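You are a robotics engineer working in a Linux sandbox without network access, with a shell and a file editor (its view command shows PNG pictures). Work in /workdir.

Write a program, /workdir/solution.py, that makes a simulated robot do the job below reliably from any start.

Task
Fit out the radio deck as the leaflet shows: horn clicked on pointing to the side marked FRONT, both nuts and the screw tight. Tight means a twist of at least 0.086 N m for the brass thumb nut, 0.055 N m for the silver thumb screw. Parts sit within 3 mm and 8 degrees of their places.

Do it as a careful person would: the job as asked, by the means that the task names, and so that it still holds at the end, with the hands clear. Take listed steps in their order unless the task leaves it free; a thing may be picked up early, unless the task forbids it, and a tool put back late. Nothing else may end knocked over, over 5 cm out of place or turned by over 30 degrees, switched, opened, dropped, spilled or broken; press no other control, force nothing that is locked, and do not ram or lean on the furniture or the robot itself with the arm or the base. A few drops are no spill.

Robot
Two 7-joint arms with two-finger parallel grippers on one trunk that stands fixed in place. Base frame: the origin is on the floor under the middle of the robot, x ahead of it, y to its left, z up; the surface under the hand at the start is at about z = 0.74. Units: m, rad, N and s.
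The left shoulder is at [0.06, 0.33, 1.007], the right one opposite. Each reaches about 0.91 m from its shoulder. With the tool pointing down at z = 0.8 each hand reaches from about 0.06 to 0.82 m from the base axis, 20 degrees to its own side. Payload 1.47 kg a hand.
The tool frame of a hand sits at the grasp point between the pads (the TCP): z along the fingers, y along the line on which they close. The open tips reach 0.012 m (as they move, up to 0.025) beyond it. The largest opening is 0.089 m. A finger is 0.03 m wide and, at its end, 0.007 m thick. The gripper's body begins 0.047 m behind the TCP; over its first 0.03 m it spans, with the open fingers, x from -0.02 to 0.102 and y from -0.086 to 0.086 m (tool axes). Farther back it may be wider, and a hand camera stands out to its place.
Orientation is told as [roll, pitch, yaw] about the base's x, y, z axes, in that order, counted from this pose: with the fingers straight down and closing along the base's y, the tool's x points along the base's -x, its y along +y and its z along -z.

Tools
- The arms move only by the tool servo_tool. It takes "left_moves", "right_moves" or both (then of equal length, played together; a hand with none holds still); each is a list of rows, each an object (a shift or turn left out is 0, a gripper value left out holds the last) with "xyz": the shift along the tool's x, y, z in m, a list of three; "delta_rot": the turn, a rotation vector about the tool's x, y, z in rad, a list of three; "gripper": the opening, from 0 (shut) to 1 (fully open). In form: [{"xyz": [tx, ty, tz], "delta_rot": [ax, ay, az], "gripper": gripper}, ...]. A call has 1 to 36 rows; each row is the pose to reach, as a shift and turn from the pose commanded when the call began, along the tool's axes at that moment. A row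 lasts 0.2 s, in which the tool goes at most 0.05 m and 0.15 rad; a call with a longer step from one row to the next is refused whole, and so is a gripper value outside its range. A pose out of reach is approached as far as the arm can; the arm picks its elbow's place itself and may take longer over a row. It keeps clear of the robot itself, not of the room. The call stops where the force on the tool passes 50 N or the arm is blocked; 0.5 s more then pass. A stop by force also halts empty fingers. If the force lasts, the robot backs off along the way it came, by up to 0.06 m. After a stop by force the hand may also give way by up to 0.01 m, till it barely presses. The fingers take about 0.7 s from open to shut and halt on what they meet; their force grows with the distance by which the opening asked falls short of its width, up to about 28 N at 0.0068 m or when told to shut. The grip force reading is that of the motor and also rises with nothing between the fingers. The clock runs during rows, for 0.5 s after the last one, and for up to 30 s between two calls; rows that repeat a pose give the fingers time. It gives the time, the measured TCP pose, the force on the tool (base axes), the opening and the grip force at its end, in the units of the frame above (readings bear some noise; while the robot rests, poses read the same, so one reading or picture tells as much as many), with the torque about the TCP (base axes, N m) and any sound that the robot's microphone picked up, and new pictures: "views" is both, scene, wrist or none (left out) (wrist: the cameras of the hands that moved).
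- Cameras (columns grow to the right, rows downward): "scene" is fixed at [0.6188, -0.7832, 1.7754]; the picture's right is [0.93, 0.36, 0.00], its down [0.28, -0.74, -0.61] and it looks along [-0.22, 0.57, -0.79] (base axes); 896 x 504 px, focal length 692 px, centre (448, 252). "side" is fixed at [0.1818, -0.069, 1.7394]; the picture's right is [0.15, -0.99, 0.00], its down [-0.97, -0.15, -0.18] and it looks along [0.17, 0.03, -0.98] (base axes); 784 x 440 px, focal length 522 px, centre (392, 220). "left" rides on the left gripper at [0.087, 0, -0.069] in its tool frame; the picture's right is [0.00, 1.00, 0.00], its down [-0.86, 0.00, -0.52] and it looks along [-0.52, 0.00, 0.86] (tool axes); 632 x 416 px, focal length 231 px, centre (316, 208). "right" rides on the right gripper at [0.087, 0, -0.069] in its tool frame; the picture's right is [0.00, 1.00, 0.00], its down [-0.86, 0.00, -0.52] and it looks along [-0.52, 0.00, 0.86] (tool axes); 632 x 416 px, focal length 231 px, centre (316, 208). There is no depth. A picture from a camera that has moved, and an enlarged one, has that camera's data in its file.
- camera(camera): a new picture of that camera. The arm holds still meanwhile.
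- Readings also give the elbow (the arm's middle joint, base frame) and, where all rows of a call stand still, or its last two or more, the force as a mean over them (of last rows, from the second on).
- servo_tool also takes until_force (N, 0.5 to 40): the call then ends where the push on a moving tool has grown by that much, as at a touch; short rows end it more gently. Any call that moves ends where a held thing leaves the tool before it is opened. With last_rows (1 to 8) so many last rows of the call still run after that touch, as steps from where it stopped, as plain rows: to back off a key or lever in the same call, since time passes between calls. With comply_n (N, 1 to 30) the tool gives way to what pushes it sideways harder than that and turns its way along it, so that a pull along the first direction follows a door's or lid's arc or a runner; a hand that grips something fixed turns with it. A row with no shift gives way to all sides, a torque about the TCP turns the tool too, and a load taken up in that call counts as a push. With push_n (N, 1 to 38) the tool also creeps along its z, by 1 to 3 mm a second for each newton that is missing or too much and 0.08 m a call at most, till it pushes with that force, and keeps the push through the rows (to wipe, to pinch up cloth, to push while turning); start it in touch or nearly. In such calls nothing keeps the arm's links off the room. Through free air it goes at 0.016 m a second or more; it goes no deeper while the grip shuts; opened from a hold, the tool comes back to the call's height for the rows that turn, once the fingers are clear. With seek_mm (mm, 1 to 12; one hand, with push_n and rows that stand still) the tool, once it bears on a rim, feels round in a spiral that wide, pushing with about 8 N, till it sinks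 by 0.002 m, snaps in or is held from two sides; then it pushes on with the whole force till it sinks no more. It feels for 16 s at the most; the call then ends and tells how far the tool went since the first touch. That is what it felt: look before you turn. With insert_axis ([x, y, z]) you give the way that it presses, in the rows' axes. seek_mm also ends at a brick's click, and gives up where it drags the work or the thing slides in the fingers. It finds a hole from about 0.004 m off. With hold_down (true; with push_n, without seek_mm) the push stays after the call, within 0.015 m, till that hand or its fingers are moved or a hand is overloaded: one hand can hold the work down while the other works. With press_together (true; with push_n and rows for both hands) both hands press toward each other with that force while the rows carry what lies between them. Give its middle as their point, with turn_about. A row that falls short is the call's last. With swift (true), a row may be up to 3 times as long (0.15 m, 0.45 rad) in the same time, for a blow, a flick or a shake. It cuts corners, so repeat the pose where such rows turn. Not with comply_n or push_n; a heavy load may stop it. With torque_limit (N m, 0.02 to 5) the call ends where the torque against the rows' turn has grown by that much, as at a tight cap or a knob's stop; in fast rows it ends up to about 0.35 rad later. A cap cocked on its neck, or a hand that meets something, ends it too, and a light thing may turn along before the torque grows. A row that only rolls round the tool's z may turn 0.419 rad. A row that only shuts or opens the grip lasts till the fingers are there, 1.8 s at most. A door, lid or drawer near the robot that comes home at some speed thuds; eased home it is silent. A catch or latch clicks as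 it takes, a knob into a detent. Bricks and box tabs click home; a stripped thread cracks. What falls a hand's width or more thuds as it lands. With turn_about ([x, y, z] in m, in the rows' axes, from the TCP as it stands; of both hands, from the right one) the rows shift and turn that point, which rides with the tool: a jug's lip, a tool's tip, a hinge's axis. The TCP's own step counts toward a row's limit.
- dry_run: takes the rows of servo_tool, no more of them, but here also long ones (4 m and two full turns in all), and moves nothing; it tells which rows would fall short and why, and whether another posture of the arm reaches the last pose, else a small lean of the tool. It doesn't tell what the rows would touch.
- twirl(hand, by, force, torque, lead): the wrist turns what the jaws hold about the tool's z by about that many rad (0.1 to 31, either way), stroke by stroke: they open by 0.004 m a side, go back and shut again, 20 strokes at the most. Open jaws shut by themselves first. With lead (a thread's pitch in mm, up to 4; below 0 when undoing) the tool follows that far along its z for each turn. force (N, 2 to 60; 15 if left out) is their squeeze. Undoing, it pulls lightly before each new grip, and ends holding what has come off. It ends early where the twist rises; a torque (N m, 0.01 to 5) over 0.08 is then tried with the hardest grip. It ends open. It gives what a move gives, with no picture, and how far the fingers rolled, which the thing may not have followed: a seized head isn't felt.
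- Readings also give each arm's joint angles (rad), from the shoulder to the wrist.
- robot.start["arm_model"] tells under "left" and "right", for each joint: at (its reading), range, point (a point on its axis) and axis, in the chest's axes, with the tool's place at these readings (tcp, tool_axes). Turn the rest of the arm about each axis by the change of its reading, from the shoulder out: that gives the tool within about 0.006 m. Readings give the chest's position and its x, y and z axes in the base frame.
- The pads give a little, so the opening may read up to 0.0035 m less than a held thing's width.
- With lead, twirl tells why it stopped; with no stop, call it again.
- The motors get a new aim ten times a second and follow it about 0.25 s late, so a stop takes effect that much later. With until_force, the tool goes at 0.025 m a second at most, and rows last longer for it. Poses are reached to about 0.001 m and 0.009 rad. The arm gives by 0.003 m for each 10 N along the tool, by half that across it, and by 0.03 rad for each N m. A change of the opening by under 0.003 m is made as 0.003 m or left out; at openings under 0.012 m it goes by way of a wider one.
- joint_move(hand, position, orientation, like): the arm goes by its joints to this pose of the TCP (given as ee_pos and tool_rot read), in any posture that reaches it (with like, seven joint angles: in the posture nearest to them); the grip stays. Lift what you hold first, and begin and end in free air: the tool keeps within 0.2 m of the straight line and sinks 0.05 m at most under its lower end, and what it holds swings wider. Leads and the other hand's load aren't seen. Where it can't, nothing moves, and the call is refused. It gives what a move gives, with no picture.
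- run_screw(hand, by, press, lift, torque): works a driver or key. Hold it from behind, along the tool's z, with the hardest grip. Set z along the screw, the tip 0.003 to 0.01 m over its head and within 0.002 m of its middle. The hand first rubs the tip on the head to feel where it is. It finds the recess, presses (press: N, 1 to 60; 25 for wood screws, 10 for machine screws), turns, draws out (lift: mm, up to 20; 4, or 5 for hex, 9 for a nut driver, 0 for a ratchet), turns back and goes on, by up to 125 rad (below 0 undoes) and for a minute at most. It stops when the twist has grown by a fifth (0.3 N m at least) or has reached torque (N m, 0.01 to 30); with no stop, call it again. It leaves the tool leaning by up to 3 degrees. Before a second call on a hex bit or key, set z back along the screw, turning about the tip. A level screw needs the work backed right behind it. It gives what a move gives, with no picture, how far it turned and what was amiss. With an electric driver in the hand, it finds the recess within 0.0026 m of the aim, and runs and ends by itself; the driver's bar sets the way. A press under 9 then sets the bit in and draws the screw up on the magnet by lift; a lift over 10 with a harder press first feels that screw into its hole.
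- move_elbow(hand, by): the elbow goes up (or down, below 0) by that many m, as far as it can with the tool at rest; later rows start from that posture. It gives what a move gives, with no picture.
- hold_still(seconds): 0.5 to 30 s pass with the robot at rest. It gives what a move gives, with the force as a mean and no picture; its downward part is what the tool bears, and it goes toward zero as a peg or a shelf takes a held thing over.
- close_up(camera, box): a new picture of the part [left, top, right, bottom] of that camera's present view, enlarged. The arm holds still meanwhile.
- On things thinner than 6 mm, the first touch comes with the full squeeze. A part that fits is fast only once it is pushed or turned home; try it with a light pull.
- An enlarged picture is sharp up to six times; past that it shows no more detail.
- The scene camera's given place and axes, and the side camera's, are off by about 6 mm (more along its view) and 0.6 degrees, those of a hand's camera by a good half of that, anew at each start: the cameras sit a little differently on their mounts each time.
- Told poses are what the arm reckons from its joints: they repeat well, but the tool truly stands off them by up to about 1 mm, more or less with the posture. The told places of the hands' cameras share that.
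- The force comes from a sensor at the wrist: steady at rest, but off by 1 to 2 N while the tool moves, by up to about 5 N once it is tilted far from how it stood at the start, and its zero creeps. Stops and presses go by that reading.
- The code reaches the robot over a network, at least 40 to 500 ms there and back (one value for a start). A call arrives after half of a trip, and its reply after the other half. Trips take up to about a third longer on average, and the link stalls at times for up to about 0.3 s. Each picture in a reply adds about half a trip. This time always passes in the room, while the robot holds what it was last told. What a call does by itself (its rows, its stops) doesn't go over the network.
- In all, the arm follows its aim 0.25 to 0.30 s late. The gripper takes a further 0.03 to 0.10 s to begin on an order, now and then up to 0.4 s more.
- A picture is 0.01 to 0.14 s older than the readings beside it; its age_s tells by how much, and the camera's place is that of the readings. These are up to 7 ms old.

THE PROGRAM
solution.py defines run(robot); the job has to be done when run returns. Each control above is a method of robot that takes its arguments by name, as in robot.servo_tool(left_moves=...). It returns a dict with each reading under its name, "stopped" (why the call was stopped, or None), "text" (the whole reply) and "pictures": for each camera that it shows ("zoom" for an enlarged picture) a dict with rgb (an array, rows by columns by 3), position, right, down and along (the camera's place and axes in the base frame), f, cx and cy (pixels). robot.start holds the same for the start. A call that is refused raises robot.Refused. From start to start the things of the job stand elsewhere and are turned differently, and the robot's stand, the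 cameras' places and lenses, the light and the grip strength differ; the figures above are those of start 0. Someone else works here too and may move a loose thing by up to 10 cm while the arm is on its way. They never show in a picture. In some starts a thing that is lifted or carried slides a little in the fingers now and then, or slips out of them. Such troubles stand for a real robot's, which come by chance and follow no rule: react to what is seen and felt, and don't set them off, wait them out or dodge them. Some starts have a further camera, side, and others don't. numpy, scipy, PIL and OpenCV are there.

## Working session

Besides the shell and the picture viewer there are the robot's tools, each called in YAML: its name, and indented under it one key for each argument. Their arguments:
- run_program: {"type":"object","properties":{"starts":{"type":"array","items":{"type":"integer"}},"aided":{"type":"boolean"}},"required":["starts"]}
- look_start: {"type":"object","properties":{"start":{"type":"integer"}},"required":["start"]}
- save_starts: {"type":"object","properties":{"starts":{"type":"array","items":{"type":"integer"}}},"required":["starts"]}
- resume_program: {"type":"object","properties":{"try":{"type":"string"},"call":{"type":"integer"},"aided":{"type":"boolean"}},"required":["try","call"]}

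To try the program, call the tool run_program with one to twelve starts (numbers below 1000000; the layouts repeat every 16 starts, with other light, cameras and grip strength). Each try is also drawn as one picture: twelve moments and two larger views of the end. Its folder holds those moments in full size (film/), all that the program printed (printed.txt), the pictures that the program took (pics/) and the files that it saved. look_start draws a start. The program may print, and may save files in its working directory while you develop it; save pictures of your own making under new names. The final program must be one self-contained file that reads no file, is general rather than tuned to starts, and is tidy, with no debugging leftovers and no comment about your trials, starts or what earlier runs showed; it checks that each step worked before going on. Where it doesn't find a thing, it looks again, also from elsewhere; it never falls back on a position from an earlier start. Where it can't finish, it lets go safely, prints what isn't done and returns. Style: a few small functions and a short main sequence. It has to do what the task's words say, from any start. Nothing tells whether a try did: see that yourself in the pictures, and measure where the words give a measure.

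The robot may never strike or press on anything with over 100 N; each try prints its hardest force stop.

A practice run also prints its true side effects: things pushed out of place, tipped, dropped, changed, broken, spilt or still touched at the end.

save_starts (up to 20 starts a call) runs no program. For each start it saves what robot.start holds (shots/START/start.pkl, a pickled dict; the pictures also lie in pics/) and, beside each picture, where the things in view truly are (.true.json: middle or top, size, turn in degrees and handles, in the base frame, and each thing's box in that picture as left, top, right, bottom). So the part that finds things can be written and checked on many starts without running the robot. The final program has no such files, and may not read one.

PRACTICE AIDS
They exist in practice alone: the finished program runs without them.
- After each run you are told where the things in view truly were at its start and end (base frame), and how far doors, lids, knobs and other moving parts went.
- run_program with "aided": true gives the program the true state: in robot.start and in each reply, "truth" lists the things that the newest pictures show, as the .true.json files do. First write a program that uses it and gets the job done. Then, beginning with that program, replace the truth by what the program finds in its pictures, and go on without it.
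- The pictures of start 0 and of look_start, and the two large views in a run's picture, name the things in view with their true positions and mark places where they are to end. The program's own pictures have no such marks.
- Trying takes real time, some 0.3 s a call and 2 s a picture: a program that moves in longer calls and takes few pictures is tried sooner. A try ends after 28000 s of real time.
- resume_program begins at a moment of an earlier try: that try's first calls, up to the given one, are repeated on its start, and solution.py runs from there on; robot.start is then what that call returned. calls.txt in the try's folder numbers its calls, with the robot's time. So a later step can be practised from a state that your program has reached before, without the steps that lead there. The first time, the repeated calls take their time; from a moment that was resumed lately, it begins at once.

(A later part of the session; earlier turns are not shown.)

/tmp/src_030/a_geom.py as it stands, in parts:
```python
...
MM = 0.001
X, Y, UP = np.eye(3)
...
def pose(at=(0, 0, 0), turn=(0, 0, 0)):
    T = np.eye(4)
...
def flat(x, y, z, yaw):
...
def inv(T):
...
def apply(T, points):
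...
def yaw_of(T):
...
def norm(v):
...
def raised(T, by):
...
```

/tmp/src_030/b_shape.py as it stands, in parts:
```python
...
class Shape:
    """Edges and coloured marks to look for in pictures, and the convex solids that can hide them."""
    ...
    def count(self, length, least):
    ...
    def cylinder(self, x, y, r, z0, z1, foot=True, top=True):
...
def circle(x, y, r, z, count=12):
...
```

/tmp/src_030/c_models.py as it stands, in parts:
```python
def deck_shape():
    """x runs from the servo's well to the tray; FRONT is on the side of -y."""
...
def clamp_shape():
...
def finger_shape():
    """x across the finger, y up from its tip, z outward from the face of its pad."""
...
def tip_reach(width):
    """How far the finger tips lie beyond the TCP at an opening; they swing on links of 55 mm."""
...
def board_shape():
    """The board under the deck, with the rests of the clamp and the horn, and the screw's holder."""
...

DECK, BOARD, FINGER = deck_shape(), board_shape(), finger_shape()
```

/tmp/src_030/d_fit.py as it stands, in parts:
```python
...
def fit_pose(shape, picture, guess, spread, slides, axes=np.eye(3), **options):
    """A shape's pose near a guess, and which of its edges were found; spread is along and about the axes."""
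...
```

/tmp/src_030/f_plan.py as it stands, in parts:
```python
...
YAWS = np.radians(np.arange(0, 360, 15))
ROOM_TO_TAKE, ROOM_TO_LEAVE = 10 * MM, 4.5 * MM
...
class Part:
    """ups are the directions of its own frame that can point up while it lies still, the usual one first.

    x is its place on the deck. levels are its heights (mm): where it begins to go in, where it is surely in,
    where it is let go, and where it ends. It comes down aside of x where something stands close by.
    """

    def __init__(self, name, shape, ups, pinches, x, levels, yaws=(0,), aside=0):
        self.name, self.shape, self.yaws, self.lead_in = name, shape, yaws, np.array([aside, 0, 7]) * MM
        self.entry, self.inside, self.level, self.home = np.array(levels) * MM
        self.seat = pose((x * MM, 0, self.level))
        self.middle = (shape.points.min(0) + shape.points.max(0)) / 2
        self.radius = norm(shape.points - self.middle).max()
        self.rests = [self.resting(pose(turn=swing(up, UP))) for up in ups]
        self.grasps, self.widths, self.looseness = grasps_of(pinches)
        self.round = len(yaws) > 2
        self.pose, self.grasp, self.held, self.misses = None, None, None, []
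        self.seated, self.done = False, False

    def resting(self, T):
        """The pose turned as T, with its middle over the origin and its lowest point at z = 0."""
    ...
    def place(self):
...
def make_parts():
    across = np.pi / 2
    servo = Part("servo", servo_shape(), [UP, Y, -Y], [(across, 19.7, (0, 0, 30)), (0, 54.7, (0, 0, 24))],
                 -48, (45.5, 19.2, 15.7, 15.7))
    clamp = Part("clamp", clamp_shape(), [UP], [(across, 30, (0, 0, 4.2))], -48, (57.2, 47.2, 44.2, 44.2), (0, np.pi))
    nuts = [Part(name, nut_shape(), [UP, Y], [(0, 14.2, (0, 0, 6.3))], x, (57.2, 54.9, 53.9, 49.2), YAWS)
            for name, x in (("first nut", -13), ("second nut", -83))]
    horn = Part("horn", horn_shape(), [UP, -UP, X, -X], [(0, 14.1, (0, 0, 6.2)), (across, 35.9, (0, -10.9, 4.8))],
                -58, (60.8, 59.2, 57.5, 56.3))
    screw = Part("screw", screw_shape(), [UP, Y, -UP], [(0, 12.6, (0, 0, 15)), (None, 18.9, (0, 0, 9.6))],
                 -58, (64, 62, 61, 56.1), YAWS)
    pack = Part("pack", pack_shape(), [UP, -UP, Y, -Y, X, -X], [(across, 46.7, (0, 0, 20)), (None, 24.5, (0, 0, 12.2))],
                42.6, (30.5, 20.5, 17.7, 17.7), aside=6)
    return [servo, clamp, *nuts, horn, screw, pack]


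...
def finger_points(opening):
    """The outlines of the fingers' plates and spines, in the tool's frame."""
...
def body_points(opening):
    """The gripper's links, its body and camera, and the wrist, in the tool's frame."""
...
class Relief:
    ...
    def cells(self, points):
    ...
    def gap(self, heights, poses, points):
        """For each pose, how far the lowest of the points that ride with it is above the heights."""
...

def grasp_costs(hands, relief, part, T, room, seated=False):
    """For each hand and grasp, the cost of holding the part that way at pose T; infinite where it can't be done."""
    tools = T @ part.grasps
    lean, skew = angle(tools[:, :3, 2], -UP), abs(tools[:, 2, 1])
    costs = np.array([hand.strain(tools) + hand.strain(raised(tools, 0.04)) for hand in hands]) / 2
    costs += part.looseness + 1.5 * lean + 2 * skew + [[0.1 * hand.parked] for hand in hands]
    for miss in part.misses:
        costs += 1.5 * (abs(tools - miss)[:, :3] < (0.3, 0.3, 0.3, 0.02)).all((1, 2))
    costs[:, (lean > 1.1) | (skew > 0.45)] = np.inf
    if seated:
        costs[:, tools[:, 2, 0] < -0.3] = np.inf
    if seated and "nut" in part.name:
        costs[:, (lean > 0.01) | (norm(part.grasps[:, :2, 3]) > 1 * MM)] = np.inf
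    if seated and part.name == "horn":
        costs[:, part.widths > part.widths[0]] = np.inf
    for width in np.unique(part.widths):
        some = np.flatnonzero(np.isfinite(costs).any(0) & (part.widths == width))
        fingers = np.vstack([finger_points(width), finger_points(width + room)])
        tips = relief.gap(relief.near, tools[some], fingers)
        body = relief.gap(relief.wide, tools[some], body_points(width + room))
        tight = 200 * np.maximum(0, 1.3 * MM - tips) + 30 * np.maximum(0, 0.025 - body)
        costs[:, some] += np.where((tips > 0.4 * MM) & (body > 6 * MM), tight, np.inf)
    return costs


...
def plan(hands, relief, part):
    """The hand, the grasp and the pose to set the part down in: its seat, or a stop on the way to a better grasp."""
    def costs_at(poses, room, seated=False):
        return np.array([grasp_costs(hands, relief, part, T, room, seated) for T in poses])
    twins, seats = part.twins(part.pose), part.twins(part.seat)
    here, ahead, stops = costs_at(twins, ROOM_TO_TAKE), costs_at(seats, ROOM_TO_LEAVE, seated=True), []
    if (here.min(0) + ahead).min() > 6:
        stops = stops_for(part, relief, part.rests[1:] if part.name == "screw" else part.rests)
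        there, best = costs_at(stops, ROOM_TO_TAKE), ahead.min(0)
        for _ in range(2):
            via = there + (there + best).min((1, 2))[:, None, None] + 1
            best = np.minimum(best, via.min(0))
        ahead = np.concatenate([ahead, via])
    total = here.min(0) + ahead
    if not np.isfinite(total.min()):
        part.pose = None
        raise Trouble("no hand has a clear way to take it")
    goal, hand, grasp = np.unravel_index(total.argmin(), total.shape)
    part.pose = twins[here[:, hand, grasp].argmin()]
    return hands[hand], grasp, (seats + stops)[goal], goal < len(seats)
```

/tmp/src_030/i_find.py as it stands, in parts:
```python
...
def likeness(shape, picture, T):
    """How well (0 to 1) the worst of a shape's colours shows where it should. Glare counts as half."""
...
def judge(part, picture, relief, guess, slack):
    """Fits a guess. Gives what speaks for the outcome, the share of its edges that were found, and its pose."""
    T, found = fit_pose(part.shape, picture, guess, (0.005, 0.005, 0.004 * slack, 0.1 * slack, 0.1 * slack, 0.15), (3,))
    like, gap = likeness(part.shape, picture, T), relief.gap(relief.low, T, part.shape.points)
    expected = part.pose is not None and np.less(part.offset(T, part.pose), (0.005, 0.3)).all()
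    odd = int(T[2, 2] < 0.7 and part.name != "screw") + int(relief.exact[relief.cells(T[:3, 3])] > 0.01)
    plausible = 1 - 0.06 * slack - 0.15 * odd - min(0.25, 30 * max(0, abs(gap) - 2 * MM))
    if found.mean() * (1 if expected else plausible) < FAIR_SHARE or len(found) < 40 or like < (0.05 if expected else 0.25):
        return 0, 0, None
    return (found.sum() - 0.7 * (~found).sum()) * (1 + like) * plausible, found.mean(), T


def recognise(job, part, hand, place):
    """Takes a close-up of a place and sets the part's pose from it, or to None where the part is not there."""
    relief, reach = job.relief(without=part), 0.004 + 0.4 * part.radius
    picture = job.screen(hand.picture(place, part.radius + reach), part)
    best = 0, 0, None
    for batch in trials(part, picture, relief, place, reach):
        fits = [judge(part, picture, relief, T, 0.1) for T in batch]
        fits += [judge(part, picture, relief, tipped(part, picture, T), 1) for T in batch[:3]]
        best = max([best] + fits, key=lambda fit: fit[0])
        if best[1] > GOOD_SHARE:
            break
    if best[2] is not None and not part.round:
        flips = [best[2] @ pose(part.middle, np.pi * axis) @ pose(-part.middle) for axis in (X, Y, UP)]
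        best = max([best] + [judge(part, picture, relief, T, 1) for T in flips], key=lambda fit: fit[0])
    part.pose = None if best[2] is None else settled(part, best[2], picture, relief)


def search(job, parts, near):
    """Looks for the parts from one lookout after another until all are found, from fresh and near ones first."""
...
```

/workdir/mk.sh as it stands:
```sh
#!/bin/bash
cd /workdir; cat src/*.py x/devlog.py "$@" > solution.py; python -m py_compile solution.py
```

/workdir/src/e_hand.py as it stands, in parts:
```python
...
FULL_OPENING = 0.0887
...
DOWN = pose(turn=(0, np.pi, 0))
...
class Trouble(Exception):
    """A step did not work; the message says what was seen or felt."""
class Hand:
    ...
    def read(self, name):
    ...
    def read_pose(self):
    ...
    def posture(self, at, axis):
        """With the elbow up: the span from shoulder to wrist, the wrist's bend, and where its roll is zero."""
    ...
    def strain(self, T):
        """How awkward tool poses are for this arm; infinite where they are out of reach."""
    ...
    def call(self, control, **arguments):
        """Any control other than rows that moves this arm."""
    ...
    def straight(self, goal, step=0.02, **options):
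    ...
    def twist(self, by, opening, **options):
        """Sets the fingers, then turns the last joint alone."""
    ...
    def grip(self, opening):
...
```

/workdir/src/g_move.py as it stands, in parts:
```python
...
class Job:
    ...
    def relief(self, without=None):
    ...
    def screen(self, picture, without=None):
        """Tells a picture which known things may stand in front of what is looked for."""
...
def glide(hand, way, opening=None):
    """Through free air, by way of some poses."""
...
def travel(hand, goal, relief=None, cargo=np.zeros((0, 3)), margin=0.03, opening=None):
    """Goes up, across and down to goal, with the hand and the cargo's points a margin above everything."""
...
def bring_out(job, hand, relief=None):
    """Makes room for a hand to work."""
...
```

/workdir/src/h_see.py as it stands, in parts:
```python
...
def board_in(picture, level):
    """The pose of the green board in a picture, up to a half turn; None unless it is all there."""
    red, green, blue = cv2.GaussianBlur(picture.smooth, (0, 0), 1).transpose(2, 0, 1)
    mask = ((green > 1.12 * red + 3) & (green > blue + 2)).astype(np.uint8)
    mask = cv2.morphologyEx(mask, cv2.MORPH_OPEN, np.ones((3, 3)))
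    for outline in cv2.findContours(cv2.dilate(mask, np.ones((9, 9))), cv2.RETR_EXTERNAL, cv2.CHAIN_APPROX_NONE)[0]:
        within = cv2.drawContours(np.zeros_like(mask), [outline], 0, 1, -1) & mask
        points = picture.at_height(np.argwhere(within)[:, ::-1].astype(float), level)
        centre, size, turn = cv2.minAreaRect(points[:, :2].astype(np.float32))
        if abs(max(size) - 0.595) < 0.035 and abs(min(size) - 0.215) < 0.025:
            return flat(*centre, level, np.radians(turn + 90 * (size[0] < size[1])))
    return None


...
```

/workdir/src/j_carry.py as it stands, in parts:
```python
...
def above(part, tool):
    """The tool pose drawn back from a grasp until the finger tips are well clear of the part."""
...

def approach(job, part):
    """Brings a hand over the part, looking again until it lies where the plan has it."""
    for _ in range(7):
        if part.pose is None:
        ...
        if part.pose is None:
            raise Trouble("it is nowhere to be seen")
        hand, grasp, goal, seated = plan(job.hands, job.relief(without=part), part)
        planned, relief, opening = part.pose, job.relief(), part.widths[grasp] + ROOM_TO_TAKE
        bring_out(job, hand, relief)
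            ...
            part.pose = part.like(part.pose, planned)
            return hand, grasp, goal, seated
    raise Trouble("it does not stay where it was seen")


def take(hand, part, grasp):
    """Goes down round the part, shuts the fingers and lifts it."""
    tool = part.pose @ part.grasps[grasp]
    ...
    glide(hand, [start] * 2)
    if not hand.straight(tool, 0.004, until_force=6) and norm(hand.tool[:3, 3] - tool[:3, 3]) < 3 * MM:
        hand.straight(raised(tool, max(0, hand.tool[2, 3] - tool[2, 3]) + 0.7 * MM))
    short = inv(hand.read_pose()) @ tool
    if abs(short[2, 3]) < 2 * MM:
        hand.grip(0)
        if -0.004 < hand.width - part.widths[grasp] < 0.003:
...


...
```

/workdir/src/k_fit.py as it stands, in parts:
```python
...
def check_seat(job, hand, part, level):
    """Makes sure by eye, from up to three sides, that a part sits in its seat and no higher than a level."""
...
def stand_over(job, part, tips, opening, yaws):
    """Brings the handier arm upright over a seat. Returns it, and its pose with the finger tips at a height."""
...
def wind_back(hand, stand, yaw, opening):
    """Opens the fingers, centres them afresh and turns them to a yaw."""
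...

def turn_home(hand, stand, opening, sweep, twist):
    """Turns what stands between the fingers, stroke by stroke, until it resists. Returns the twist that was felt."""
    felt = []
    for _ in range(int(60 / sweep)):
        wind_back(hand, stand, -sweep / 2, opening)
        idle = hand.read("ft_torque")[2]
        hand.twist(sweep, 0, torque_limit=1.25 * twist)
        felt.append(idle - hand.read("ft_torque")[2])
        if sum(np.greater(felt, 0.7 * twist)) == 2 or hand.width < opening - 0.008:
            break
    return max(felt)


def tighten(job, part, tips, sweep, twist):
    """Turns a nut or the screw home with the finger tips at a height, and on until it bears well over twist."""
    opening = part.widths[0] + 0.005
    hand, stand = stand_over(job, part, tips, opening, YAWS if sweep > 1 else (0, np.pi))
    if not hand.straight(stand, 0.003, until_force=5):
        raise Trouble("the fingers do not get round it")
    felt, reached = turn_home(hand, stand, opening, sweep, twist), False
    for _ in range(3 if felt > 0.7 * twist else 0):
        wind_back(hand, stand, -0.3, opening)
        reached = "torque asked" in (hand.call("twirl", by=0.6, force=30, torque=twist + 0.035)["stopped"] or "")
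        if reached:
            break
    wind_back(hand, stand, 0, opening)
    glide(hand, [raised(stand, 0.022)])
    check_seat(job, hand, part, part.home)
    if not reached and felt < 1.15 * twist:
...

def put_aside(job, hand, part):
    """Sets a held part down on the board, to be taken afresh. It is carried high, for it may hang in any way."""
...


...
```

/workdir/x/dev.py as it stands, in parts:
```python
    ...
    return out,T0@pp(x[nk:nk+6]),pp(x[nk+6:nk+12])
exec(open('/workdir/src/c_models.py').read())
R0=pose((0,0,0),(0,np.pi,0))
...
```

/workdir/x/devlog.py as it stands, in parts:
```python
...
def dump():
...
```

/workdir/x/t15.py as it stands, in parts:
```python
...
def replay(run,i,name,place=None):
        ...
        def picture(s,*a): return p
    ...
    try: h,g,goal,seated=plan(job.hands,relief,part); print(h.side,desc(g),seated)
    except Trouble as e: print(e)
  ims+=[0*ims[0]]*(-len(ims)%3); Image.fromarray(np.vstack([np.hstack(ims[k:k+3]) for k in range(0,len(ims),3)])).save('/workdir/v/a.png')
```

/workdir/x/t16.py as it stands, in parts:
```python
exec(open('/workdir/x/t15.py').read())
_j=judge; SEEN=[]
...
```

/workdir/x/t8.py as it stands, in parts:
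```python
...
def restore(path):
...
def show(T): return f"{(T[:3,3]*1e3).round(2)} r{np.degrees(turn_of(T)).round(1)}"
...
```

```bash
cd /workdir; python - <<'E'
def sub(path, old, new):
    s=open(path).read(); assert s.count(old)==1,(path,old[:60],s.count(old)); open(path,'w').write(s.replace(old,new))
sub('src/i_find.py','''    odd = int(T[2, 2] < 0.7 and part.name != "screw") + int(relief.exact[relief.cells(T[:3, 3])] > 0.01)
''','''    odd = int(T[2, 2] < (-0.7 if part.name == "screw" else 0.7)) + int(relief.exact[relief.cells(T[:3, 3])] > 0.01)
''')
sub('src/i_find.py','''(1 + like) * plausible, found.mean(), T''','''(1 + like) * (plausible + 0.2 * expected), found.mean(), T''')

sub('src/f_plan.py','''def grasp_costs(hands, relief, part, T, room, seated=False):
''','''def grasp_costs(hands, relief, part, T, room, seated=False, cramped=np.inf):
''')
sub('src/f_plan.py','''        costs[:, some] += np.where((tips > 0.4 * MM) & (body > 6 * MM), tight, np.inf)
''','''        tight += np.where(tips > 0.4 * MM, 0, cramped)
        costs[:, some] += np.where((tips > -1.2 * MM) & (body > 6 * MM), tight, np.inf)
''')
sub('src/f_plan.py','''    def costs_at(poses, room, seated=False):
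        return np.array([grasp_costs(hands, relief, part, T, room, seated) for T in poses])
    twins, seats = part.twins(part.pose), part.twins(part.seat)
    here, ahead, stops = costs_at(twins, ROOM_TO_TAKE), costs_at(seats, ROOM_TO_LEAVE, seated=True), []
''','''    def costs_at(poses, room, **options):
        return np.array([grasp_costs(hands, relief, part, T, room, **options) for T in poses])
    twins, seats = part.twins(part.pose), part.twins(part.seat)
    here, ahead, stops = costs_at(twins, ROOM_TO_TAKE, cramped=6), costs_at(seats, ROOM_TO_LEAVE, seated=True), []
''')

sub('src/j_carry.py','''def take(hand, part, grasp):
''','''def descend(hand, goal):
    """Goes down to a pose, staying a little higher if it touches just short of it. Tells whether it got near enough."""
    if not hand.straight(goal, 0.004, until_force=6) and norm(hand.tool[:3, 3] - goal[:3, 3]) < 3 * MM:
        hand.straight(raised(goal, max(0, hand.tool[2, 3] - goal[2, 3]) + 0.7 * MM))
    return abs((inv(hand.read_pose()) @ goal)[2, 3]) < 2 * MM


def take(hand, part, grasp):
''')
sub('src/j_carry.py','''    if not hand.straight(tool, 0.004, until_force=6) and norm(hand.tool[:3, 3] - tool[:3, 3]) < 3 * MM:
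        hand.straight(raised(tool, max(0, hand.tool[2, 3] - tool[2, 3]) + 0.7 * MM))
    short = inv(hand.read_pose()) @ tool
    if abs(short[2, 3]) < 2 * MM:
''','''    if descend(hand, tool):
        short = inv(hand.read_pose()) @ tool
''')
s=open('src/k_fit.py').read()
a=s.index('def turn_home('); b=s.index('def put_aside(')
s=s[:a]+'''def turn_home(hand, stand, opening, sweep, twist):
    """Turns what stands between the fingers, stroke by stroke, until it has resisted three times running."""
    stops = 0
    for _ in range(int(70 / sweep)):
        wind_back(hand, stand, -sweep / 2, opening)
        stops = 0 if hand.twist(sweep, 0, torque_limit=1.25 * twist) else stops + 1
        if stops == 3 or hand.width < opening - 0.008:
            return


def tighten(job, part, tips, sweep, twist):
    """Turns a nut or the screw home with the finger tips at a height, and on until it bears well over twist."""
    opening = part.widths[0] + 0.005
    hand, stand = stand_over(job, part, tips, opening, YAWS if sweep > 1 else (0, np.pi))
    if not descend(hand, stand):
        raise Trouble("the fingers do not get round it")
    stand = raised(stand, hand.tool[2, 3] - stand[2, 3])
    turn_home(hand, stand, opening, sweep, twist)
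    wind_back(hand, stand, -0.3, opening)
    reply = hand.call("twirl", by=0.6, force=30, torque=twist + 0.035)
    wind_back(hand, stand, 0, opening)
    glide(hand, [raised(stand, 0.022)])
    check_seat(job, hand, part, part.home)
    if "torque asked" not in (reply["stopped"] or ""):
        raise Trouble("it does not come tight")


'''+s[b:]
open('src/k_fit.py','w').write(s)
E
python x/t15.py 034_start7:114:screw 034_start7:117:screw 034_start7:120:screw 034_start11:91:horn 034_start11:94:horn 034_start19:99:screw | sed 's/before.*now//'
cat > x/t17.py <<'E'
"""t17.py part n : plans from random places"""
exec(open('/workdir/x/t8.py').read().split("if __name__")[0])
cv2.setNumThreads(1)
RUNS=['034_start12','034_start15','034_start4','034_start23','034_start11','034_start8']
def one(a):
    name,seed=a; rng=np.random.default_rng(seed); run=RUNS[seed%len(RUNS)]; job=restore(f'{run}/snap_to_{name}.pkl')
    part=[q for q in job.parts if q.name.startswith(name)][0]; relief=job.relief(without=part); p0=part.place
    while True:
        t=rng.random()*(rng.random()<.5); xy=(1-t)*p0[:2]+t*part.seat[:2,3]+rng.normal(0,.04,2)
        rest=part.rests[1 if name=='screw' or (name=='servo' and rng.random()<.4) else 0]
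        if name=='horn': rest=part.resting(pose(turn=(0.08,0,0)))
        T=flat(*xy,0,rng.random()*6.283)@rest; pts=apply(T,part.shape.points); h=relief.exact[relief.cells(pts)]
        if h.max()-h.min()<.3*MM and h.max()<.001: break
    part.pose=T=raised(T,h.max())
    try:
        hand,g,goal,seated=plan(job.hands,relief,part); c=grasp_costs([hand],relief,part,part.pose,ROOM_TO_TAKE)[0,g]
        return ('direct' if seated else 'via')+('' if np.isfinite(c) else ' cramped'),run,T
    except Trouble: return 'FAIL',run,T
if __name__=='__main__':
    import multiprocessing as mp, collections
    for name in sys.argv[1].split(','):
        t0=time.time(); R=mp.Pool(2).map(one,[(name,k) for k in range(int(sys.argv[2]))],1)
        print(name,dict(collections.Counter(r[0] for r in R)),'%.0fs'%(time.time()-t0),flush=True)
        for r in R:
            if r[0]=='FAIL': print('    ',r[1],show(r[2]))
E
timeout 560 python x/t17.py horn,screw,first 60
```

```text
034_start7:114:screw recognise  [143.49 -72.54   6.24] r[  10.4 -122.2 -122.2] tilt90/90 y180 e[ 3.5 -2.9 -0.5] gap 0.0 -> right pinch0 flip1 lean-75 spot[-12.5   5. ] False
034_start7:117:screw recognise  [144.61 -71.71   6.24] r[  13.7 -120.4 -120.4] tilt90/90 y177 e[ 2.9 -3.6 -0.5] gap 0.0 -> left pinch0 flip0 lean-90 spot[12.5  5. ] False
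034_start7:120:screw recognise  [144.84 -72.2    6.24] r[  14.3 -120.1 -120.1] tilt90/90 y176 e[ 2.8 -3.1 -0.5] gap 0.0 -> right pinch0 flip1 lean-75 spot[-12.5   5. ] False
034_start11:91:horn recognise  [-153.66   58.61    0.26] r[3.4 2.5 8.4] tilt4/5 y1 e[0.5 1.3 0.2] gap 0.0 -> right pinch0 flip0 lean0 spot[0.  3.2] True
034_start11:94:horn recognise  [-153.92   59.06    0.23] r[3.5 1.8 8.4] tilt4/5 y1 e[0.8 0.9 0.3] gap 0.0 -> right pinch0 flip0 lean0 spot[0.  3.2] True
034_start19:99:screw not found
horn {'direct': 41, 'via': 9, 'via cramped': 4, 'FAIL': 6} 79s
     034_start23 [-107.02   42.      0.3 ] r[4.6 0.3 6.6]
     034_start11 [-49.47  54.74   0.3 ] r[   2.2   -5.4 -136.2]
     034_start4 [-126.05   73.31    0.3 ] r[   3.    -4.5 -112.8]
     034_start4 [-122.29   96.57    0.3 ] r[ 4.2  2.3 58.4]
     034_start23 [-48.98  56.23   0.3 ] r[  3.9  -3.1 -76.9]
     034_start8 [-67.98  55.53   0.3 ] r[ 4.   2.7 67. ]
screw {'FAIL': 5, 'direct': 14, 'via': 41} 111s
     034_start12 [215.05 -43.41   6.24] r[ 88.6 -18.3 -18.3]
     034_start4 [ 100.19 -133.1    -3.7 ] r[  34.7 -106.6 -106.6]
     034_start8 [ -4.7  -54.29   6.24] r[ 55.3 -87.6 -87.6]
     034_start4 [ -74.63 -128.79   -3.7 ] r[ 46.1 -96.9 -96.9]
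     034_start15 [  98.96 -128.86   -3.7 ] r[ 49.8 -93.4 -93.4]
first {'direct': 47, 'via': 11, 'FAIL': 2} 65s
     034_start23 [-342.01   23.26  -10.  ] r[  -0.    -0.  -132.9]
     034_start15 [-337.41  -24.01  -10.  ] r[  0.    0.  114.8]
```

```bash
cd /workdir; python - <<'E'
def sub(path, old, new):
    s=open(path).read(); assert s.count(old)==1,(path,old[:60],s.count(old)); open(path,'w').write(s.replace(old,new))
sub('src/c_models.py','''DECK, BOARD, FINGER = deck_shape(), board_shape(), finger_shape()
''','''def holder_shape():
    s = Shape(5.0)
    s.cylinder(140, -50, 6.1, 0, 9)
    return s


DECK, BOARD, HOLDER, FINGER = deck_shape(), board_shape(), holder_shape(), finger_shape()
''')
sub('src/i_find.py','''    picture = job.screen(hand.picture(place, part.radius + reach), part)
    best = 0, 0, None
''','''    picture = job.screen(hand.picture(place, part.radius + reach), part)
    picture.screens.append((HOLDER, np.eye(4), 0))
    best = 0, 0, None
''')
sub('src/f_plan.py','''    """The hand, the grasp and the pose to set the part down in: its seat, or a stop on the way to a better grasp."""
''','''    """The hand, the grasp and the pose to set the part down in: its seat, or a stop on the way to a better grasp.

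    Also tells whether it is the seat. None where no hand has a clear way to take the part.
    """
''')
sub('src/f_plan.py','''        part.pose = None
        raise Trouble("no hand has a clear way to take it")
''','''        return None
''')
sub('src/j_carry.py','''def approach(job, part):
''','''def draw_out(job, part):
    """Draws a part that is hemmed in toward the open, with the shut fingers resting on top of it."""
    relief, points = job.relief(without=part), apply(part.pose, part.shape.points)
    top, ground = points[points[:, 2] > points[:, 2].max() - 1 * MM].mean(0), points[:, 2].min()
    clear = ndimage.distance_transform_edt(relief.exact < ground + 2 * MM).clip(0, 30)
    way = max(circle(0, 0, 0.025, 0, 24), key=lambda way: sum(clear[relief.cells(points + t * way)].min() for t in (0.2, 0.5, 1)))
    stands = np.array([flat(*top + t * way + tip_reach(0) * UP, yaw) @ DOWN for t in (0, 0.15) for yaw in YAWS])
    costs = [hand.strain(stands) + 0.5 * hand.parked for hand in job.hands]
    costs += np.where(relief.gap(relief.near, stands, np.vstack([finger_points(0), body_points(0)])) > 1 * MM, 0, np.inf)
    if np.isfinite(costs.min()):
        side, stand = np.unravel_index(costs.argmin(), costs.shape)
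        hand, stand = job.hands[side], stands[stand]
        bring_out(job, hand, job.relief())
        travel(hand, raised(stand, 0.01), job.relief(), margin=0.008, opening=0)
        if not hand.straight(raised(stand, -0.004), 0.002, until_force=2):
            hand.straight(pose(way) @ hand.tool, 0.002, push_n=4)
        hand.straight(raised(hand.tool, 0.03))
    part.pose = None


def approach(job, part):
''')
sub('src/j_carry.py','''        hand, grasp, goal, seated = plan(job.hands, job.relief(without=part), part)
        planned, relief''','''        choice = plan(job.hands, job.relief(without=part), part)
        if choice is None:
            draw_out(job, part)
            continue
        hand, grasp, goal, seated = choice
        planned, relief''')
sub('src/j_carry.py','''            return hand, grasp, goal, seated
    raise Trouble("it does not stay where it was seen")
''','''            return choice
    raise Trouble("no hand gets at it")
''')
for f in ('x/t15.py','x/t17.py'):
    s=open(f).read().replace("except Trouble as e: print(e)","except TypeError as e: print('no plan')").replace("except Trouble: return","except TypeError: return"); open(f,'w').write(s)
E
python x/t15.py 034_start7:114:screw 034_start7:117:screw 034_start7:120:screw 034_start7:116:screw | sed 's/before.*now//'
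cat > x/r3.py <<'E'
def run(robot):
    job=restore(robot,'034_start15/snap_to_servo.pkl')
    for h in job.hands: h.gripped=0
    for k in (4,2,5,1):
        part=job.parts[k]; before=part.place; hand=job.hand
        draw_out(job,part); search(job,[part],job.hand.tool[:3,3]); print(part.name,'moved',None if part.pose is None else ((part.place-before)*1e3).round(1))
    dump()
E
grep SNAP runs/034_start15/full.txt | head -2; ./mk.sh x/r3.py
```

```text
034_start7:114:screw recognise  [147.37 -76.32   6.24] r[  10.1 -122.3 -122.3] tilt90/90 y-180 e[-0.4  0.9 -0.5] gap 0.0 -> right pinch0 flip1 lean-75 spot[-11.    3.8] False
034_start7:117:screw recognise  [147.4  -75.72   6.24] r[  10.2 -122.3 -122.3] tilt90/90 y-180 e[-0.4  0.3 -0.5] gap 0.0 -> right pinch0 flip1 lean-75 spot[-11.    3.8] False
034_start7:120:screw recognise  [147.4  -76.21   6.24] r[  10.  -122.4 -122.4] tilt90/90 y-180 e[-0.4  0.8 -0.5] gap 0.0 -> right pinch0 flip1 lean-75 spot[-11.    3.8] False
034_start7:116:screw not found
SNAP to_servo call 86
SNAP to_clamp call 144
```

```bash
cd /workdir; cat > /tmp/q.py <<'E'
exec(open('/workdir/x/t15.py').read())
def judge(part, picture, relief, guess, slack):
    T, found = fit_pose(part.shape, picture, guess, (0.005, 0.005, 0.004 * slack, 0.1 * slack, 0.1 * slack, 0.15), (3,))
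    print(slack,show(guess),'->',show(T),len(found),found.mean().round(2),round(float(likeness(part.shape,picture,T)),2))
    return 0,0,None
replay('034_start7',116,'screw')
E
python /tmp/q.py x | head -12
```

```text
0.1 [145.35 -61.23  -0.2 ] r[0. 0. 0.] -> [145.84 -61.4   -0.21] r[0.  0.1 0. ] 201 0.43 0.8
0.1 [145.88 -60.62   8.8 ] r[0. 0. 0.] -> [146.32 -60.52   8.8 ] r[ 0.  0. -0.] 203 0.47 0.73
0.1 [148.65 -74.21  15.3 ] r[  12.7 -121.  -121. ] -> [147.5  -74.98  15.31] r[   8.7 -123.3 -123. ] 223 0.63 0.77
0.1 [159.17 -59.15  15.3 ] r[ 73.7 -61.9 -61.9] -> [158.94 -59.22  15.33] r[ 73.5 -62.5 -62.4] 218 0.51 0.75
0.1 [129.44 -64.49   6.3 ] r[66.3 73.7 73.7] -> [132.25 -63.12   6.31] r[68.1 71.2 71.1] 222 0.45 0.41
1 [143.85 -61.54  -0.12] r[-0.2  7.4  2.9] -> [143.58 -60.93   0.1 ] r[1.8 8.  2.4] 204 0.53 0.9
1 [144.13 -60.93   8.88] r[-0.2  7.4  2.9] -> [144.45 -60.79   8.34] r[-0.2  6.6  2.9] 205 0.5 0.84
1 [147.87 -75.04  15.69] r[-25.9 124.3 121.8] -> [147.44 -75.11  14.97] r[-24.8 123.4 122. ] 204 0.62 0.86
0.1 [144.92 -58.69   4.24] r[7.5 4.2 0. ] -> [144.91 -58.81   4.24] r[7.4 4.3 1.5] 211 0.5 0.78
0.1 [131.85 -64.32  11.58] r[83.6 71.4 81.5] -> [132.53 -63.37  11.57] r[84.1 70.2 80.6] 217 0.5 0.8
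0.1 [158.94 -59.43  10.2 ] r[ 76.8 -55.4 -69. ] -> [158.68 -59.37  10.22] r[ 76.8 -55.4 -68.9] 205 0.42 0.73
0.1 [146.01 -74.68   9.36] r[   0.1 -114.8 -131.3] -> [147.   -74.24   9.38] r[   0.5 -114.7 -131. ] 221 0.46 0.57
```

resume_program:
  try: "034_start15"
  call: 86
  aided: true

```text
start 15: the program ran to its end; ended at 265 s after 58 calls; force stops 0; side effects: none; picture: runs/035_start15/film.png
truly, at the start (base frame, m): new steering servo middle [0.349, -0.184, 0.762], turned -126.0 degrees; blue servo clamp middle [0.555, 0.166, 0.76], turned -90.0 degrees; yellow hard pack middle [0.563, -0.276, 0.762], turned -69.0 degrees; brass thumb nut middle [0.459, 0.235, 0.754], turned -100.0 degrees; brass thumb nut middle [0.465, 0.165, 0.754], turned -90.0 degrees; red servo horn middle [0.53, 0.088, 0.754], turned -124.0 degrees; silver thumb screw middle [0.447, -0.13, 0.756], turned -10.0 degrees; radio deck middle [0.51, -0.05, 0.778], turned -90.0 degrees; green parts board middle [0.51, -0.05, 0.749], turned -90.0 degrees; radio deck leaflet middle [0.737, -0.064, 0.873], turned -90.0 degrees
truly, at the end (base frame, m): new steering servo middle [0.349, -0.184, 0.762], turned -126.0 degrees; blue servo clamp middle [0.555, 0.166, 0.76], turned -90.0 degrees; yellow hard pack middle [0.563, -0.276, 0.762], turned -69.0 degrees; brass thumb nut middle [0.459, 0.235, 0.754], turned -97.0 degrees; brass thumb nut middle [0.465, 0.165, 0.754], turned -90.0 degrees; red servo horn middle [0.529, 0.087, 0.754], turned -125.0 degrees; silver thumb screw middle [0.445, -0.135, 0.756], turned -111.0 degrees; radio deck middle [0.51, -0.05, 0.778], turned -90.0 degrees; green parts board middle [0.51, -0.05, 0.749], turned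 -90.0 degrees; radio deck leaflet middle [0.737, -0.064, 0.873], turned -90.0 degrees; beige tent roll middle [0.412, 0.37, 0.761], turned -90.0 degrees; yellow tool chest middle [0.505, 0.365, 0.764], turned -90.0 degrees; white cool box lid middle [0.585, 0.38, 0.757], turned -90.0 degrees
    until_force [90] t 155.0 tool [-136.8   16.1   31.5] F [ 0.  -0.1  0.3] T [-0.01  0.01 -0.01] w 0.0 stopped in row 8 (right hand): touch
    push_n [91] t 158.2 tool [-137.5   -9.1   30.2] F [1.2 0.4 2.7] T [ 0.02 -0.05 -0.01] w 0.0 
horn moved [ 0.1 -0.2 -0.3]
    until_force [106] t 190.3 tool [-282.6  -50.6   33.4] F [ 0.1 -0.2  0.1] T [ 0.02 -0.01  0.  ] w 0.0 stopped in row 8 (left hand): touch
    push_n [107] t 193.5 tool [-257.4  -51.6   24.7] F [-0.2 -0.2  0.1] T [ 0.02 -0.03  0.01] w 0.0 
first nut moved [-0.6  0.1  0. ]
    until_force [118] t 213.6 tool [ 80.1 -72.8  36.1] F [-0.3 -0.2  0.4] T [ 0.04 -0.04  0.  ] w 0.0 stopped in row 7 (left hand): touch
    push_n [119] t 216.7 tool [ 80.  -97.1  27.4] F [ 0.1 -0.3  0. ] T [ 0.04 -0.01  0.01] w 0.0 
screw moved [ 3.8 -1.1  0. ]
    until_force [137] t 254.2 tool [-212.    45.1   36.7] F [-0.3 -0.3  0.3] T [ 0.05 -0.01  0.01] w 0.0 stopped in row 7 (left hand): touch
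    push_n [138] t 257.3 tool [-187.6   45.1   36.5] F [-1.8  2.7  5.1] T [0.09 0.   0.  ] w 0.0 
clamp moved [-0.2 -0.6 -0. ]
```

```bash
cd /workdir; python - <<'E'
def sub(path, old, new):
    s=open(path).read(); assert s.count(old)==1,(path,old[:60],s.count(old)); open(path,'w').write(s.replace(old,new))
s=open('src/j_carry.py').read()
a=s.index('def draw_out('); b=s.index('def approach(')
s=s[:a]+'''def descend(hand, goal):
    """Goes down to a pose, staying a little higher if it touches just short of it. Tells whether it got near enough."""
    if not hand.straight(goal, 0.004, until_force=6) and norm(hand.tool[:3, 3] - goal[:3, 3]) < 3 * MM:
        hand.straight(raised(goal, max(0, hand.tool[2, 3] - goal[2, 3]) + 0.7 * MM))
    return abs((inv(hand.read_pose()) @ goal)[2, 3]) < 2 * MM


def draw_out(job, part):
    """Pinches a part that is hemmed in wherever the fingers get at it, and draws it toward the open."""
    hand, stand, opening, way = rough_plan(job.hands, job.relief(without=part), part)
    bring_out(job, hand, job.relief())
    travel(hand, above(part, stand), job.relief(), opening=opening)
    if descend(hand, stand):
        hand.grip(0)
        hand.straight(pose(way) @ hand.tool, 0.003, until_force=8)
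        hand.grip(hand.width + ROOM_TO_TAKE)
    hand.straight(above(part, hand.tool), 0.008)
    part.pose = pose(way) @ part.pose
    recognise(job, part, hand, part.place)


'''+s[b:]
a=s.index('def descend(',s.index('def approach(')); b=s.index('def take(')
s=s[:a]+s[b:]
open('src/j_carry.py','w').write(s)
open('src/f_plan.py','a').write('''

def rough_plan(hands, relief, part):
    """The hand, an upright pose round any piece of the part, the opening, and the shift that leads into the open."""
    points = apply(part.pose, part.shape.points)
    ground, options = points[:, 2].min(), []
    for yaw, aside in product(YAWS, np.linspace(-1, 1, 9) * (0.008 + 0.6 * part.radius)):
        frame = flat(*part.place[:2], ground + 2.5 * MM + tip_reach(0.018), yaw) @ DOWN @ pose(aside * X)
        x, y, _ = apply(inv(frame), points).T
        y = y[abs(x) < 0.017]
        T, opening = frame @ pose((y.min() + y.max()) / 2 * Y), min(np.ptp(y) + 6 * MM, FULL_OPENING + MM)
        outline = np.vstack([finger_points(opening), finger_points(opening - 8 * MM), body_points(opening)])
        if opening <= FULL_OPENING and relief.gap(relief.near, T, outline) > 0.4 * MM:
            options += [(hand.strain(T) + 50 * abs(aside) + 10 * opening, hand, T, opening) for hand in hands]
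    cost, hand, T, opening = min(options, key=lambda option: option[0], default=[np.inf] * 4)
    if np.isinf(cost):
        part.pose = None
        raise Trouble("no hand has a clear way to take it")
    clear = ndimage.distance_transform_edt(relief.exact < ground + 2 * MM).clip(0, 30)
    ways = circle(0, 0, 0.025, 1 * MM, 24)
    room = [sum(clear[relief.cells(points + t * way)].min() for t in (0.2, 0.5, 1)) for way in ways]
    return hand, T, opening, ways[np.argmax(room)]
''')
sub('src/f_plan.py','[(0, 14.1, (0, 0, 6.2)), (across, 35.9, (0, -10.9, 4.8))]','[(0, 14.1, (0, 0, 6.2)), (across, 35.9, (0, -10.9, 6.2))]')
s=open('x/t17.py').read()
s=s.replace("except TypeError: return 'FAIL',run,T","""except TypeError:
        try: h,S,o,way=rough_plan(job.hands,relief,part)
        except Trouble: return 'FAIL',run,T
        part.pose=pose(way*(1,1,0))@T; return 'ROUGH'+(' ok' if plan(job.hands,relief,part) else ' again')+f' aside{apply(inv(S),apply(T,part.middle))[0]*1e3:.0f} open{o*1e3:.0f}',run,T""")
s=s.replace("if r[0]=='FAIL': print('    ',","if r[0][0] in 'FR': print('    ',r[0],").replace("collections.Counter(r[0] for r in R)","collections.Counter(r[0][:11] for r in R)")
open('x/t17.py','w').write(s)
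E
timeout 570 python x/t17.py horn,screw,first,servo,clamp,pack 60
```

```text
horn {'direct': 41, 'via': 11, 'ROUGH ok as': 3, 'via cramped': 5} 68s
     ROUGH ok aside-10 open38 034_start23 [-107.02   42.      0.3 ] r[4.6 0.3 6.6]
     ROUGH ok aside0 open30 034_start11 [-49.47  54.74   0.3 ] r[   2.2   -5.4 -136.2]
     ROUGH ok aside-10 open41 034_start8 [-67.98  55.53   0.3 ] r[ 4.   2.7 67. ]
screw {'ROUGH ok as': 5, 'direct': 14, 'via': 41} 93s
     ROUGH ok aside15 open20 034_start12 [215.05 -43.41   6.24] r[ 88.6 -18.3 -18.3]
     ROUGH ok aside4 open23 034_start4 [ 100.19 -133.1    -3.7 ] r[  34.7 -106.6 -106.6]
     ROUGH ok aside7 open26 034_start8 [ -4.7  -54.29   6.24] r[ 55.3 -87.6 -87.6]
     ROUGH ok aside7 open25 034_start4 [ -74.63 -128.79   -3.7 ] r[ 46.1 -96.9 -96.9]
     ROUGH ok aside4 open26 034_start15 [  98.96 -128.86   -3.7 ] r[ 49.8 -93.4 -93.4]
first {'direct': 47, 'via': 11, 'ROUGH ok as': 2} 55s
     ROUGH ok aside10 open20 034_start23 [-342.01   23.26  -10.  ] r[  -0.    -0.  -132.9]
     ROUGH ok aside-13 open20 034_start15 [-337.41  -24.01  -10.  ] r[  0.    0.  114.8]
servo {'direct': 34, 'via': 19, 'FAIL': 2, 'ROUGH ok as': 5} 77s
     FAIL 034_start11 [ 200.88 -146.82   -0.15] r[ 58.9 -83.4 -83.4]
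     ROUGH ok aside0 open61 034_start8 [-90.84 -81.37   9.79] r[ 38.8 103.4 103.4]
     ROUGH ok aside-0 open50 034_start12 [-108.66   63.76    9.79] r[52.6 90.5 90.5]
     ROUGH ok aside0 open50 034_start11 [ 129.37 -156.33   -0.15] r[53.3 89.8 89.8]
     FAIL 034_start4 [159.58  49.92   9.79] r[ 15.4 119.4 119.4]
     ROUGH ok aside0 open52 034_start8 [-57.54 -82.57   9.79] r[59.5 82.7 82.7]
     ROUGH ok aside0 open50 034_start23 [ -39.   -145.33   -0.15] r[69.1 69.6 69.6]multiprocessing.pool.RemoteTraceback: 
"""
Traceback (most recent call last):
  File "/workdir/x/t17.py", line 16, in one
    hand,g,goal,seated=plan(job.hands,relief,part); c=grasp_costs([hand],relief,part,part.pose,ROOM_TO_TAKE)[0,g]
    ^^^^^^^^^^^^^^^^^^
TypeError: cannot unpack non-iterable NoneType object

During handling of the above exception, another exception occurred:

Traceback (most recent call last):
  File "/workdir/x/t17.py", line 19, in one
    try: h,S,o,way=rough_plan(job.hands,relief,part)
                   ~~~~~~~~~~^^^^^^^^^^^^^^^^^^^^^^^
  File "/workdir/src/f_plan.py", line 222, in rough_plan
    T, opening = frame @ pose((y.min() + y.max()) / 2 * Y), min(np.ptp(y) + 6 * MM, FULL_OPENING + MM)
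                               ~~~~~^^
ValueError: zero-size array to reduction operation minimum which has no identity
"""

The above exception was the direct cause of the following exception:

Traceback (most recent call last):
  File "/workdir/x/t17.py", line 25, in <module>
    t0=time.time(); R=mp.Pool(2).map(one,[(name,k) for k in range(int(sys.argv[2]))],1)
                      ~~~~~~~~~~~~~~^^^^^^^^^^^^^^^^^^^^^^^^^^^^^^^^^^^^^^^^^^^^^^^^^^^
ValueError: zero-size array to reduction operation minimum which has no identity
```

```bash
cd /workdir; python - <<'E'
s=open('src/f_plan.py').read()
a=s.index('def rough_plan(')
s=s[:a]+'''def rough_plan(hands, relief, part):
    """The hand, an upright pose round any piece of the part, the opening, and the shift that leads into the open."""
    points = apply(part.pose, part.shape.points)
    ground, options = points[:, 2].min(), []
    for yaw, share in product(YAWS, (0, 0.3, 0.6, 1)):
        frame = flat(*part.place[:2], ground + 2.5 * MM + tip_reach(0.018), yaw) @ DOWN
        x, y, _ = apply(inv(frame), points).T
        for aside in share * np.array([x.min() - 0.008, x.max() + 0.008]):
            y_between = y[abs(x - aside) < 0.017]
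            opening = np.clip(np.ptp(y_between) + 6 * MM, 0.015, FULL_OPENING)
            T = frame @ pose((aside, (y_between.min() + y_between.max()) / 2, 0))
            outline = np.vstack([finger_points(opening), finger_points(opening - 8 * MM), body_points(opening)])
            if opening < FULL_OPENING and relief.gap(relief.near, T, outline) > 0.4 * MM:
                options += [(hand.strain(T) + share + 10 * opening, hand, T, opening) for hand in hands]
    cost, hand, T, opening = min(options, key=lambda option: option[0], default=[np.inf] * 4)
    if np.isinf(cost):
        part.pose = None
        raise Trouble("no hand has a clear way to take it")
    clear = ndimage.distance_transform_edt(relief.exact < ground + 2 * MM).clip(0, 30)

    def room(way):
        return sum(clear[relief.cells(points + t * way)].min() for t in (0.2, 0.5, 1)) - 200 * way[1]
    return hand, T, opening, max(circle(0, 0, 0.025, 1 * MM, 24), key=room)
'''
open('src/f_plan.py','w').write(s)
E
timeout 500 python x/t17.py servo,clamp,pack 60 2>&1 | tail -32
cat > /tmp/q.py <<'E'
exec(open('/workdir/x/t8.py').read().split("if __name__")[0])
job=restore('034_start4/snap_to_servo.pkl'); part=job.parts[0]; part.pose=pose(np.array([159.58,49.92,9.79])*MM,np.radians([15.4,119.4,119.4]))
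print([(q.name,(q.place*1e3).round()) for q in job.parts])
T=np.array([flat(*part.place[:2],.027,y)@DOWN for y in YAWS[::3]]); print([h.strain(T) for h in job.hands], job.hands[1].posture(T[0,:3,3],T[0,:3,2])[:2])
E
python /tmp/q.py
```

```text
servo {'direct': 34, 'via': 19, 'FAIL': 1, 'ROUGH ok as': 6} 77s
     FAIL 034_start11 [ 200.88 -146.82   -0.15] r[ 58.9 -83.4 -83.4]
     ROUGH ok aside0 open61 034_start8 [-90.84 -81.37   9.79] r[ 38.8 103.4 103.4]
     ROUGH ok aside-0 open50 034_start12 [-108.66   63.76    9.79] r[52.6 90.5 90.5]
     ROUGH ok aside0 open50 034_start11 [ 129.37 -156.33   -0.15] r[53.3 89.8 89.8]
     ROUGH ok aside38 open24 034_start4 [159.58  49.92   9.79] r[ 15.4 119.4 119.4]
     ROUGH ok aside0 open52 034_start8 [-57.54 -82.57   9.79] r[59.5 82.7 82.7]
     ROUGH ok aside0 open50 034_start23 [ -39.   -145.33   -0.15] r[69.1 69.6 69.6]
clamp {'direct': 29, 'ROUGH ok as': 15, 'direct cram': 10, 'ROUGH again': 6} 51s
     ROUGH ok aside-15 open60 034_start8 [-270.2    54.62   -0.21] r[  -0.    -0.  -108.5]
     ROUGH ok aside-0 open88 034_start15 [-216.18   28.27   -0.21] r[ 0.   0.  86.2]
     ROUGH ok aside0 open65 034_start11 [-245.15  -34.48   -0.21] r[ 0.   0.  94.3]
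     ROUGH ok aside-31 open49 034_start15 [-74.85  61.83  -0.21] r[ 0.   0.  13.4]
     ROUGH ok aside-0 open65 034_start12 [-189.62    1.16   -0.21] r[  0.    0.  -10.9]
     ROUGH again aside47 open25 034_start4 [-158.25   64.88   -0.21] r[ 0.   0.  72.9]
     ROUGH ok aside15 open37 034_start11 [-188.47   -0.     -0.21] r[  0.    0.  -13.5]
     ROUGH again aside-0 open88 034_start8 [-214.47   67.4    -0.21] r[ 0.   0.  85.8]
     ROUGH ok aside0 open77 034_start12 [-215.62   26.27   -0.21] r[  0.    0.  -78.2]
     ROUGH ok aside15 open37 034_start15 [-208.48   20.11   -0.21] r[  0.    0.  -88.7]
     ROUGH ok aside-15 open39 034_start8 [-191.46  -19.71   -0.21] r[  0.    0.  124.7]
     ROUGH again aside-0 open88 034_start12 [-221.93   45.24   -0.21] r[  0.   0. -86.]
     ROUGH again aside0 open88 034_start15 [-209.78   53.37   -0.21] r[ 0.  0. 94.]
     ROUGH ok aside0 open73 034_start23 [-158.47   21.66   -0.21] r[  0.    0.  -84.8]
     ROUGH ok aside15 open38 034_start8 [-188.58   -4.6    -0.21] r[  0.    0.  168.5]
     ROUGH ok aside0 open75 034_start15 [-207.18  -20.68   -0.21] r[  0.    0.  -10.9]
     ROUGH ok aside50 open25 034_start11 [-13.01 -60.47  -0.21] r[ 0.   0.  -6.2]
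     ROUGH ok aside0 open69 034_start8 [-180.31    8.48   -0.21] r[ 0.   0.  37.7]
     ROUGH again aside0 open87 034_start15 [-107.5    63.18   -0.21] r[0.  0.  3.3]
     ROUGH ok aside-16 open44 034_start4 [-149.65  -10.61   -0.21] r[  0.    0.  -11.5]
     ROUGH again aside31 open40 034_start8 [-210.37   37.92   -0.21] r[ 0.   0.  84.2]
pack {'direct': 59, 'via': 1} 41s
[('servo', array([165.,  71.,  10.])), ('clamp', array([-216.,   45.,   10.])), ('first nut', array([-270.,  -45.,    4.])), ('second nut', array([-160.,  -37.,    4.])), ('horn', array([-135.,   52.,    4.])), ('screw', array([171., -38.,   6.])), ('pack', array([267., -22.,  12.]))]
[array([inf, inf, inf, inf, inf, inf, inf, inf]), array([inf, inf, inf, inf, inf, inf, inf, inf])] (np.float64(0.6763705381694823), np.float64(1.3732168967137033))
```

```bash
cd /workdir; python - <<'E'
def sub(path, old, new):
    s=open(path).read(); assert s.count(old)==1,(path,old[:60],s.count(old)); open(path,'w').write(s.replace(old,new))
sub('src/f_plan.py','''    clamp = Part("clamp", clamp_shape(), [UP], [(across, 30, (0, 0, 4.2))], -48, (57.2, 47.2, 44.2, 44.2), (0, np.pi))
''','''    clamp = Part("clamp", clamp_shape(), [UP], [(across, 30, (x, 0, 4.2)) for x in (0, -28, 28)],
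                 -48, (57.2, 47.2, 44.2, 44.2), (0, np.pi))
''')
sub('src/f_plan.py','''        costs[:, tools[:, 2, 0] < -0.3] = np.inf
''','''        costs[:, (tools[:, 2, 0] < -0.3) | ~part.seating] = np.inf
''')
sub('src/f_plan.py','''    if seated and part.name == "horn":
        costs[:, part.widths > part.widths[0]] = np.inf
''','')
sub('src/f_plan.py','''        self.round = len(yaws) > 2
''','''        self.seating = np.arange(len(self.grasps)) < len(self.grasps) / len(pinches)
        self.round = len(yaws) > 2
''')
sub('src/f_plan.py','''    """ups are the directions of its own frame that can point up while it lies still, the usual one first.

''','''    """ups are the directions of its own frame that can point up while it lies still, the usual one first.

    It is put into its seat by the first of its pinches; the others only serve to move it.
''')
E
timeout 300 python x/t17.py clamp 60 2>&1 | head -1
cat > x/r3.py <<'E'
def run(robot):
    job=restore(robot,'034_start15/snap_to_servo.pkl')
    for h in job.hands: h.gripped=0
    global YAWS
    keep=YAWS
    for k,yaw in ((4,None),(2,None),(5,0.8),(1,None),(0,None),(4,0.7),(5,0.5)):
        part=job.parts[k]; before=part.place; hand=job.hand
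        YAWS=keep if yaw is None else yaw_of(part.pose)+np.array([yaw,yaw+np.pi]) if k==4 else np.arctan2(part.pose[1,2],part.pose[0,2])+np.array([yaw,yaw+np.pi])
        try: draw_out(job,part)
        except Trouble as e: print(e)
        YAWS=keep; seen=part.pose is not None
        search(job,[part],job.hand.tool[:3,3]); print(part.name,seen,'moved',None if part.pose is None else ((part.place-before)*1e3).round(1))
    dump()
E
./mk.sh x/r3.py
```

```text
clamp {'direct': 29, 'via': 24, 'ROUGH ok as': 4, 'ROUGH again': 1, 'direct cram': 2} 61s
```

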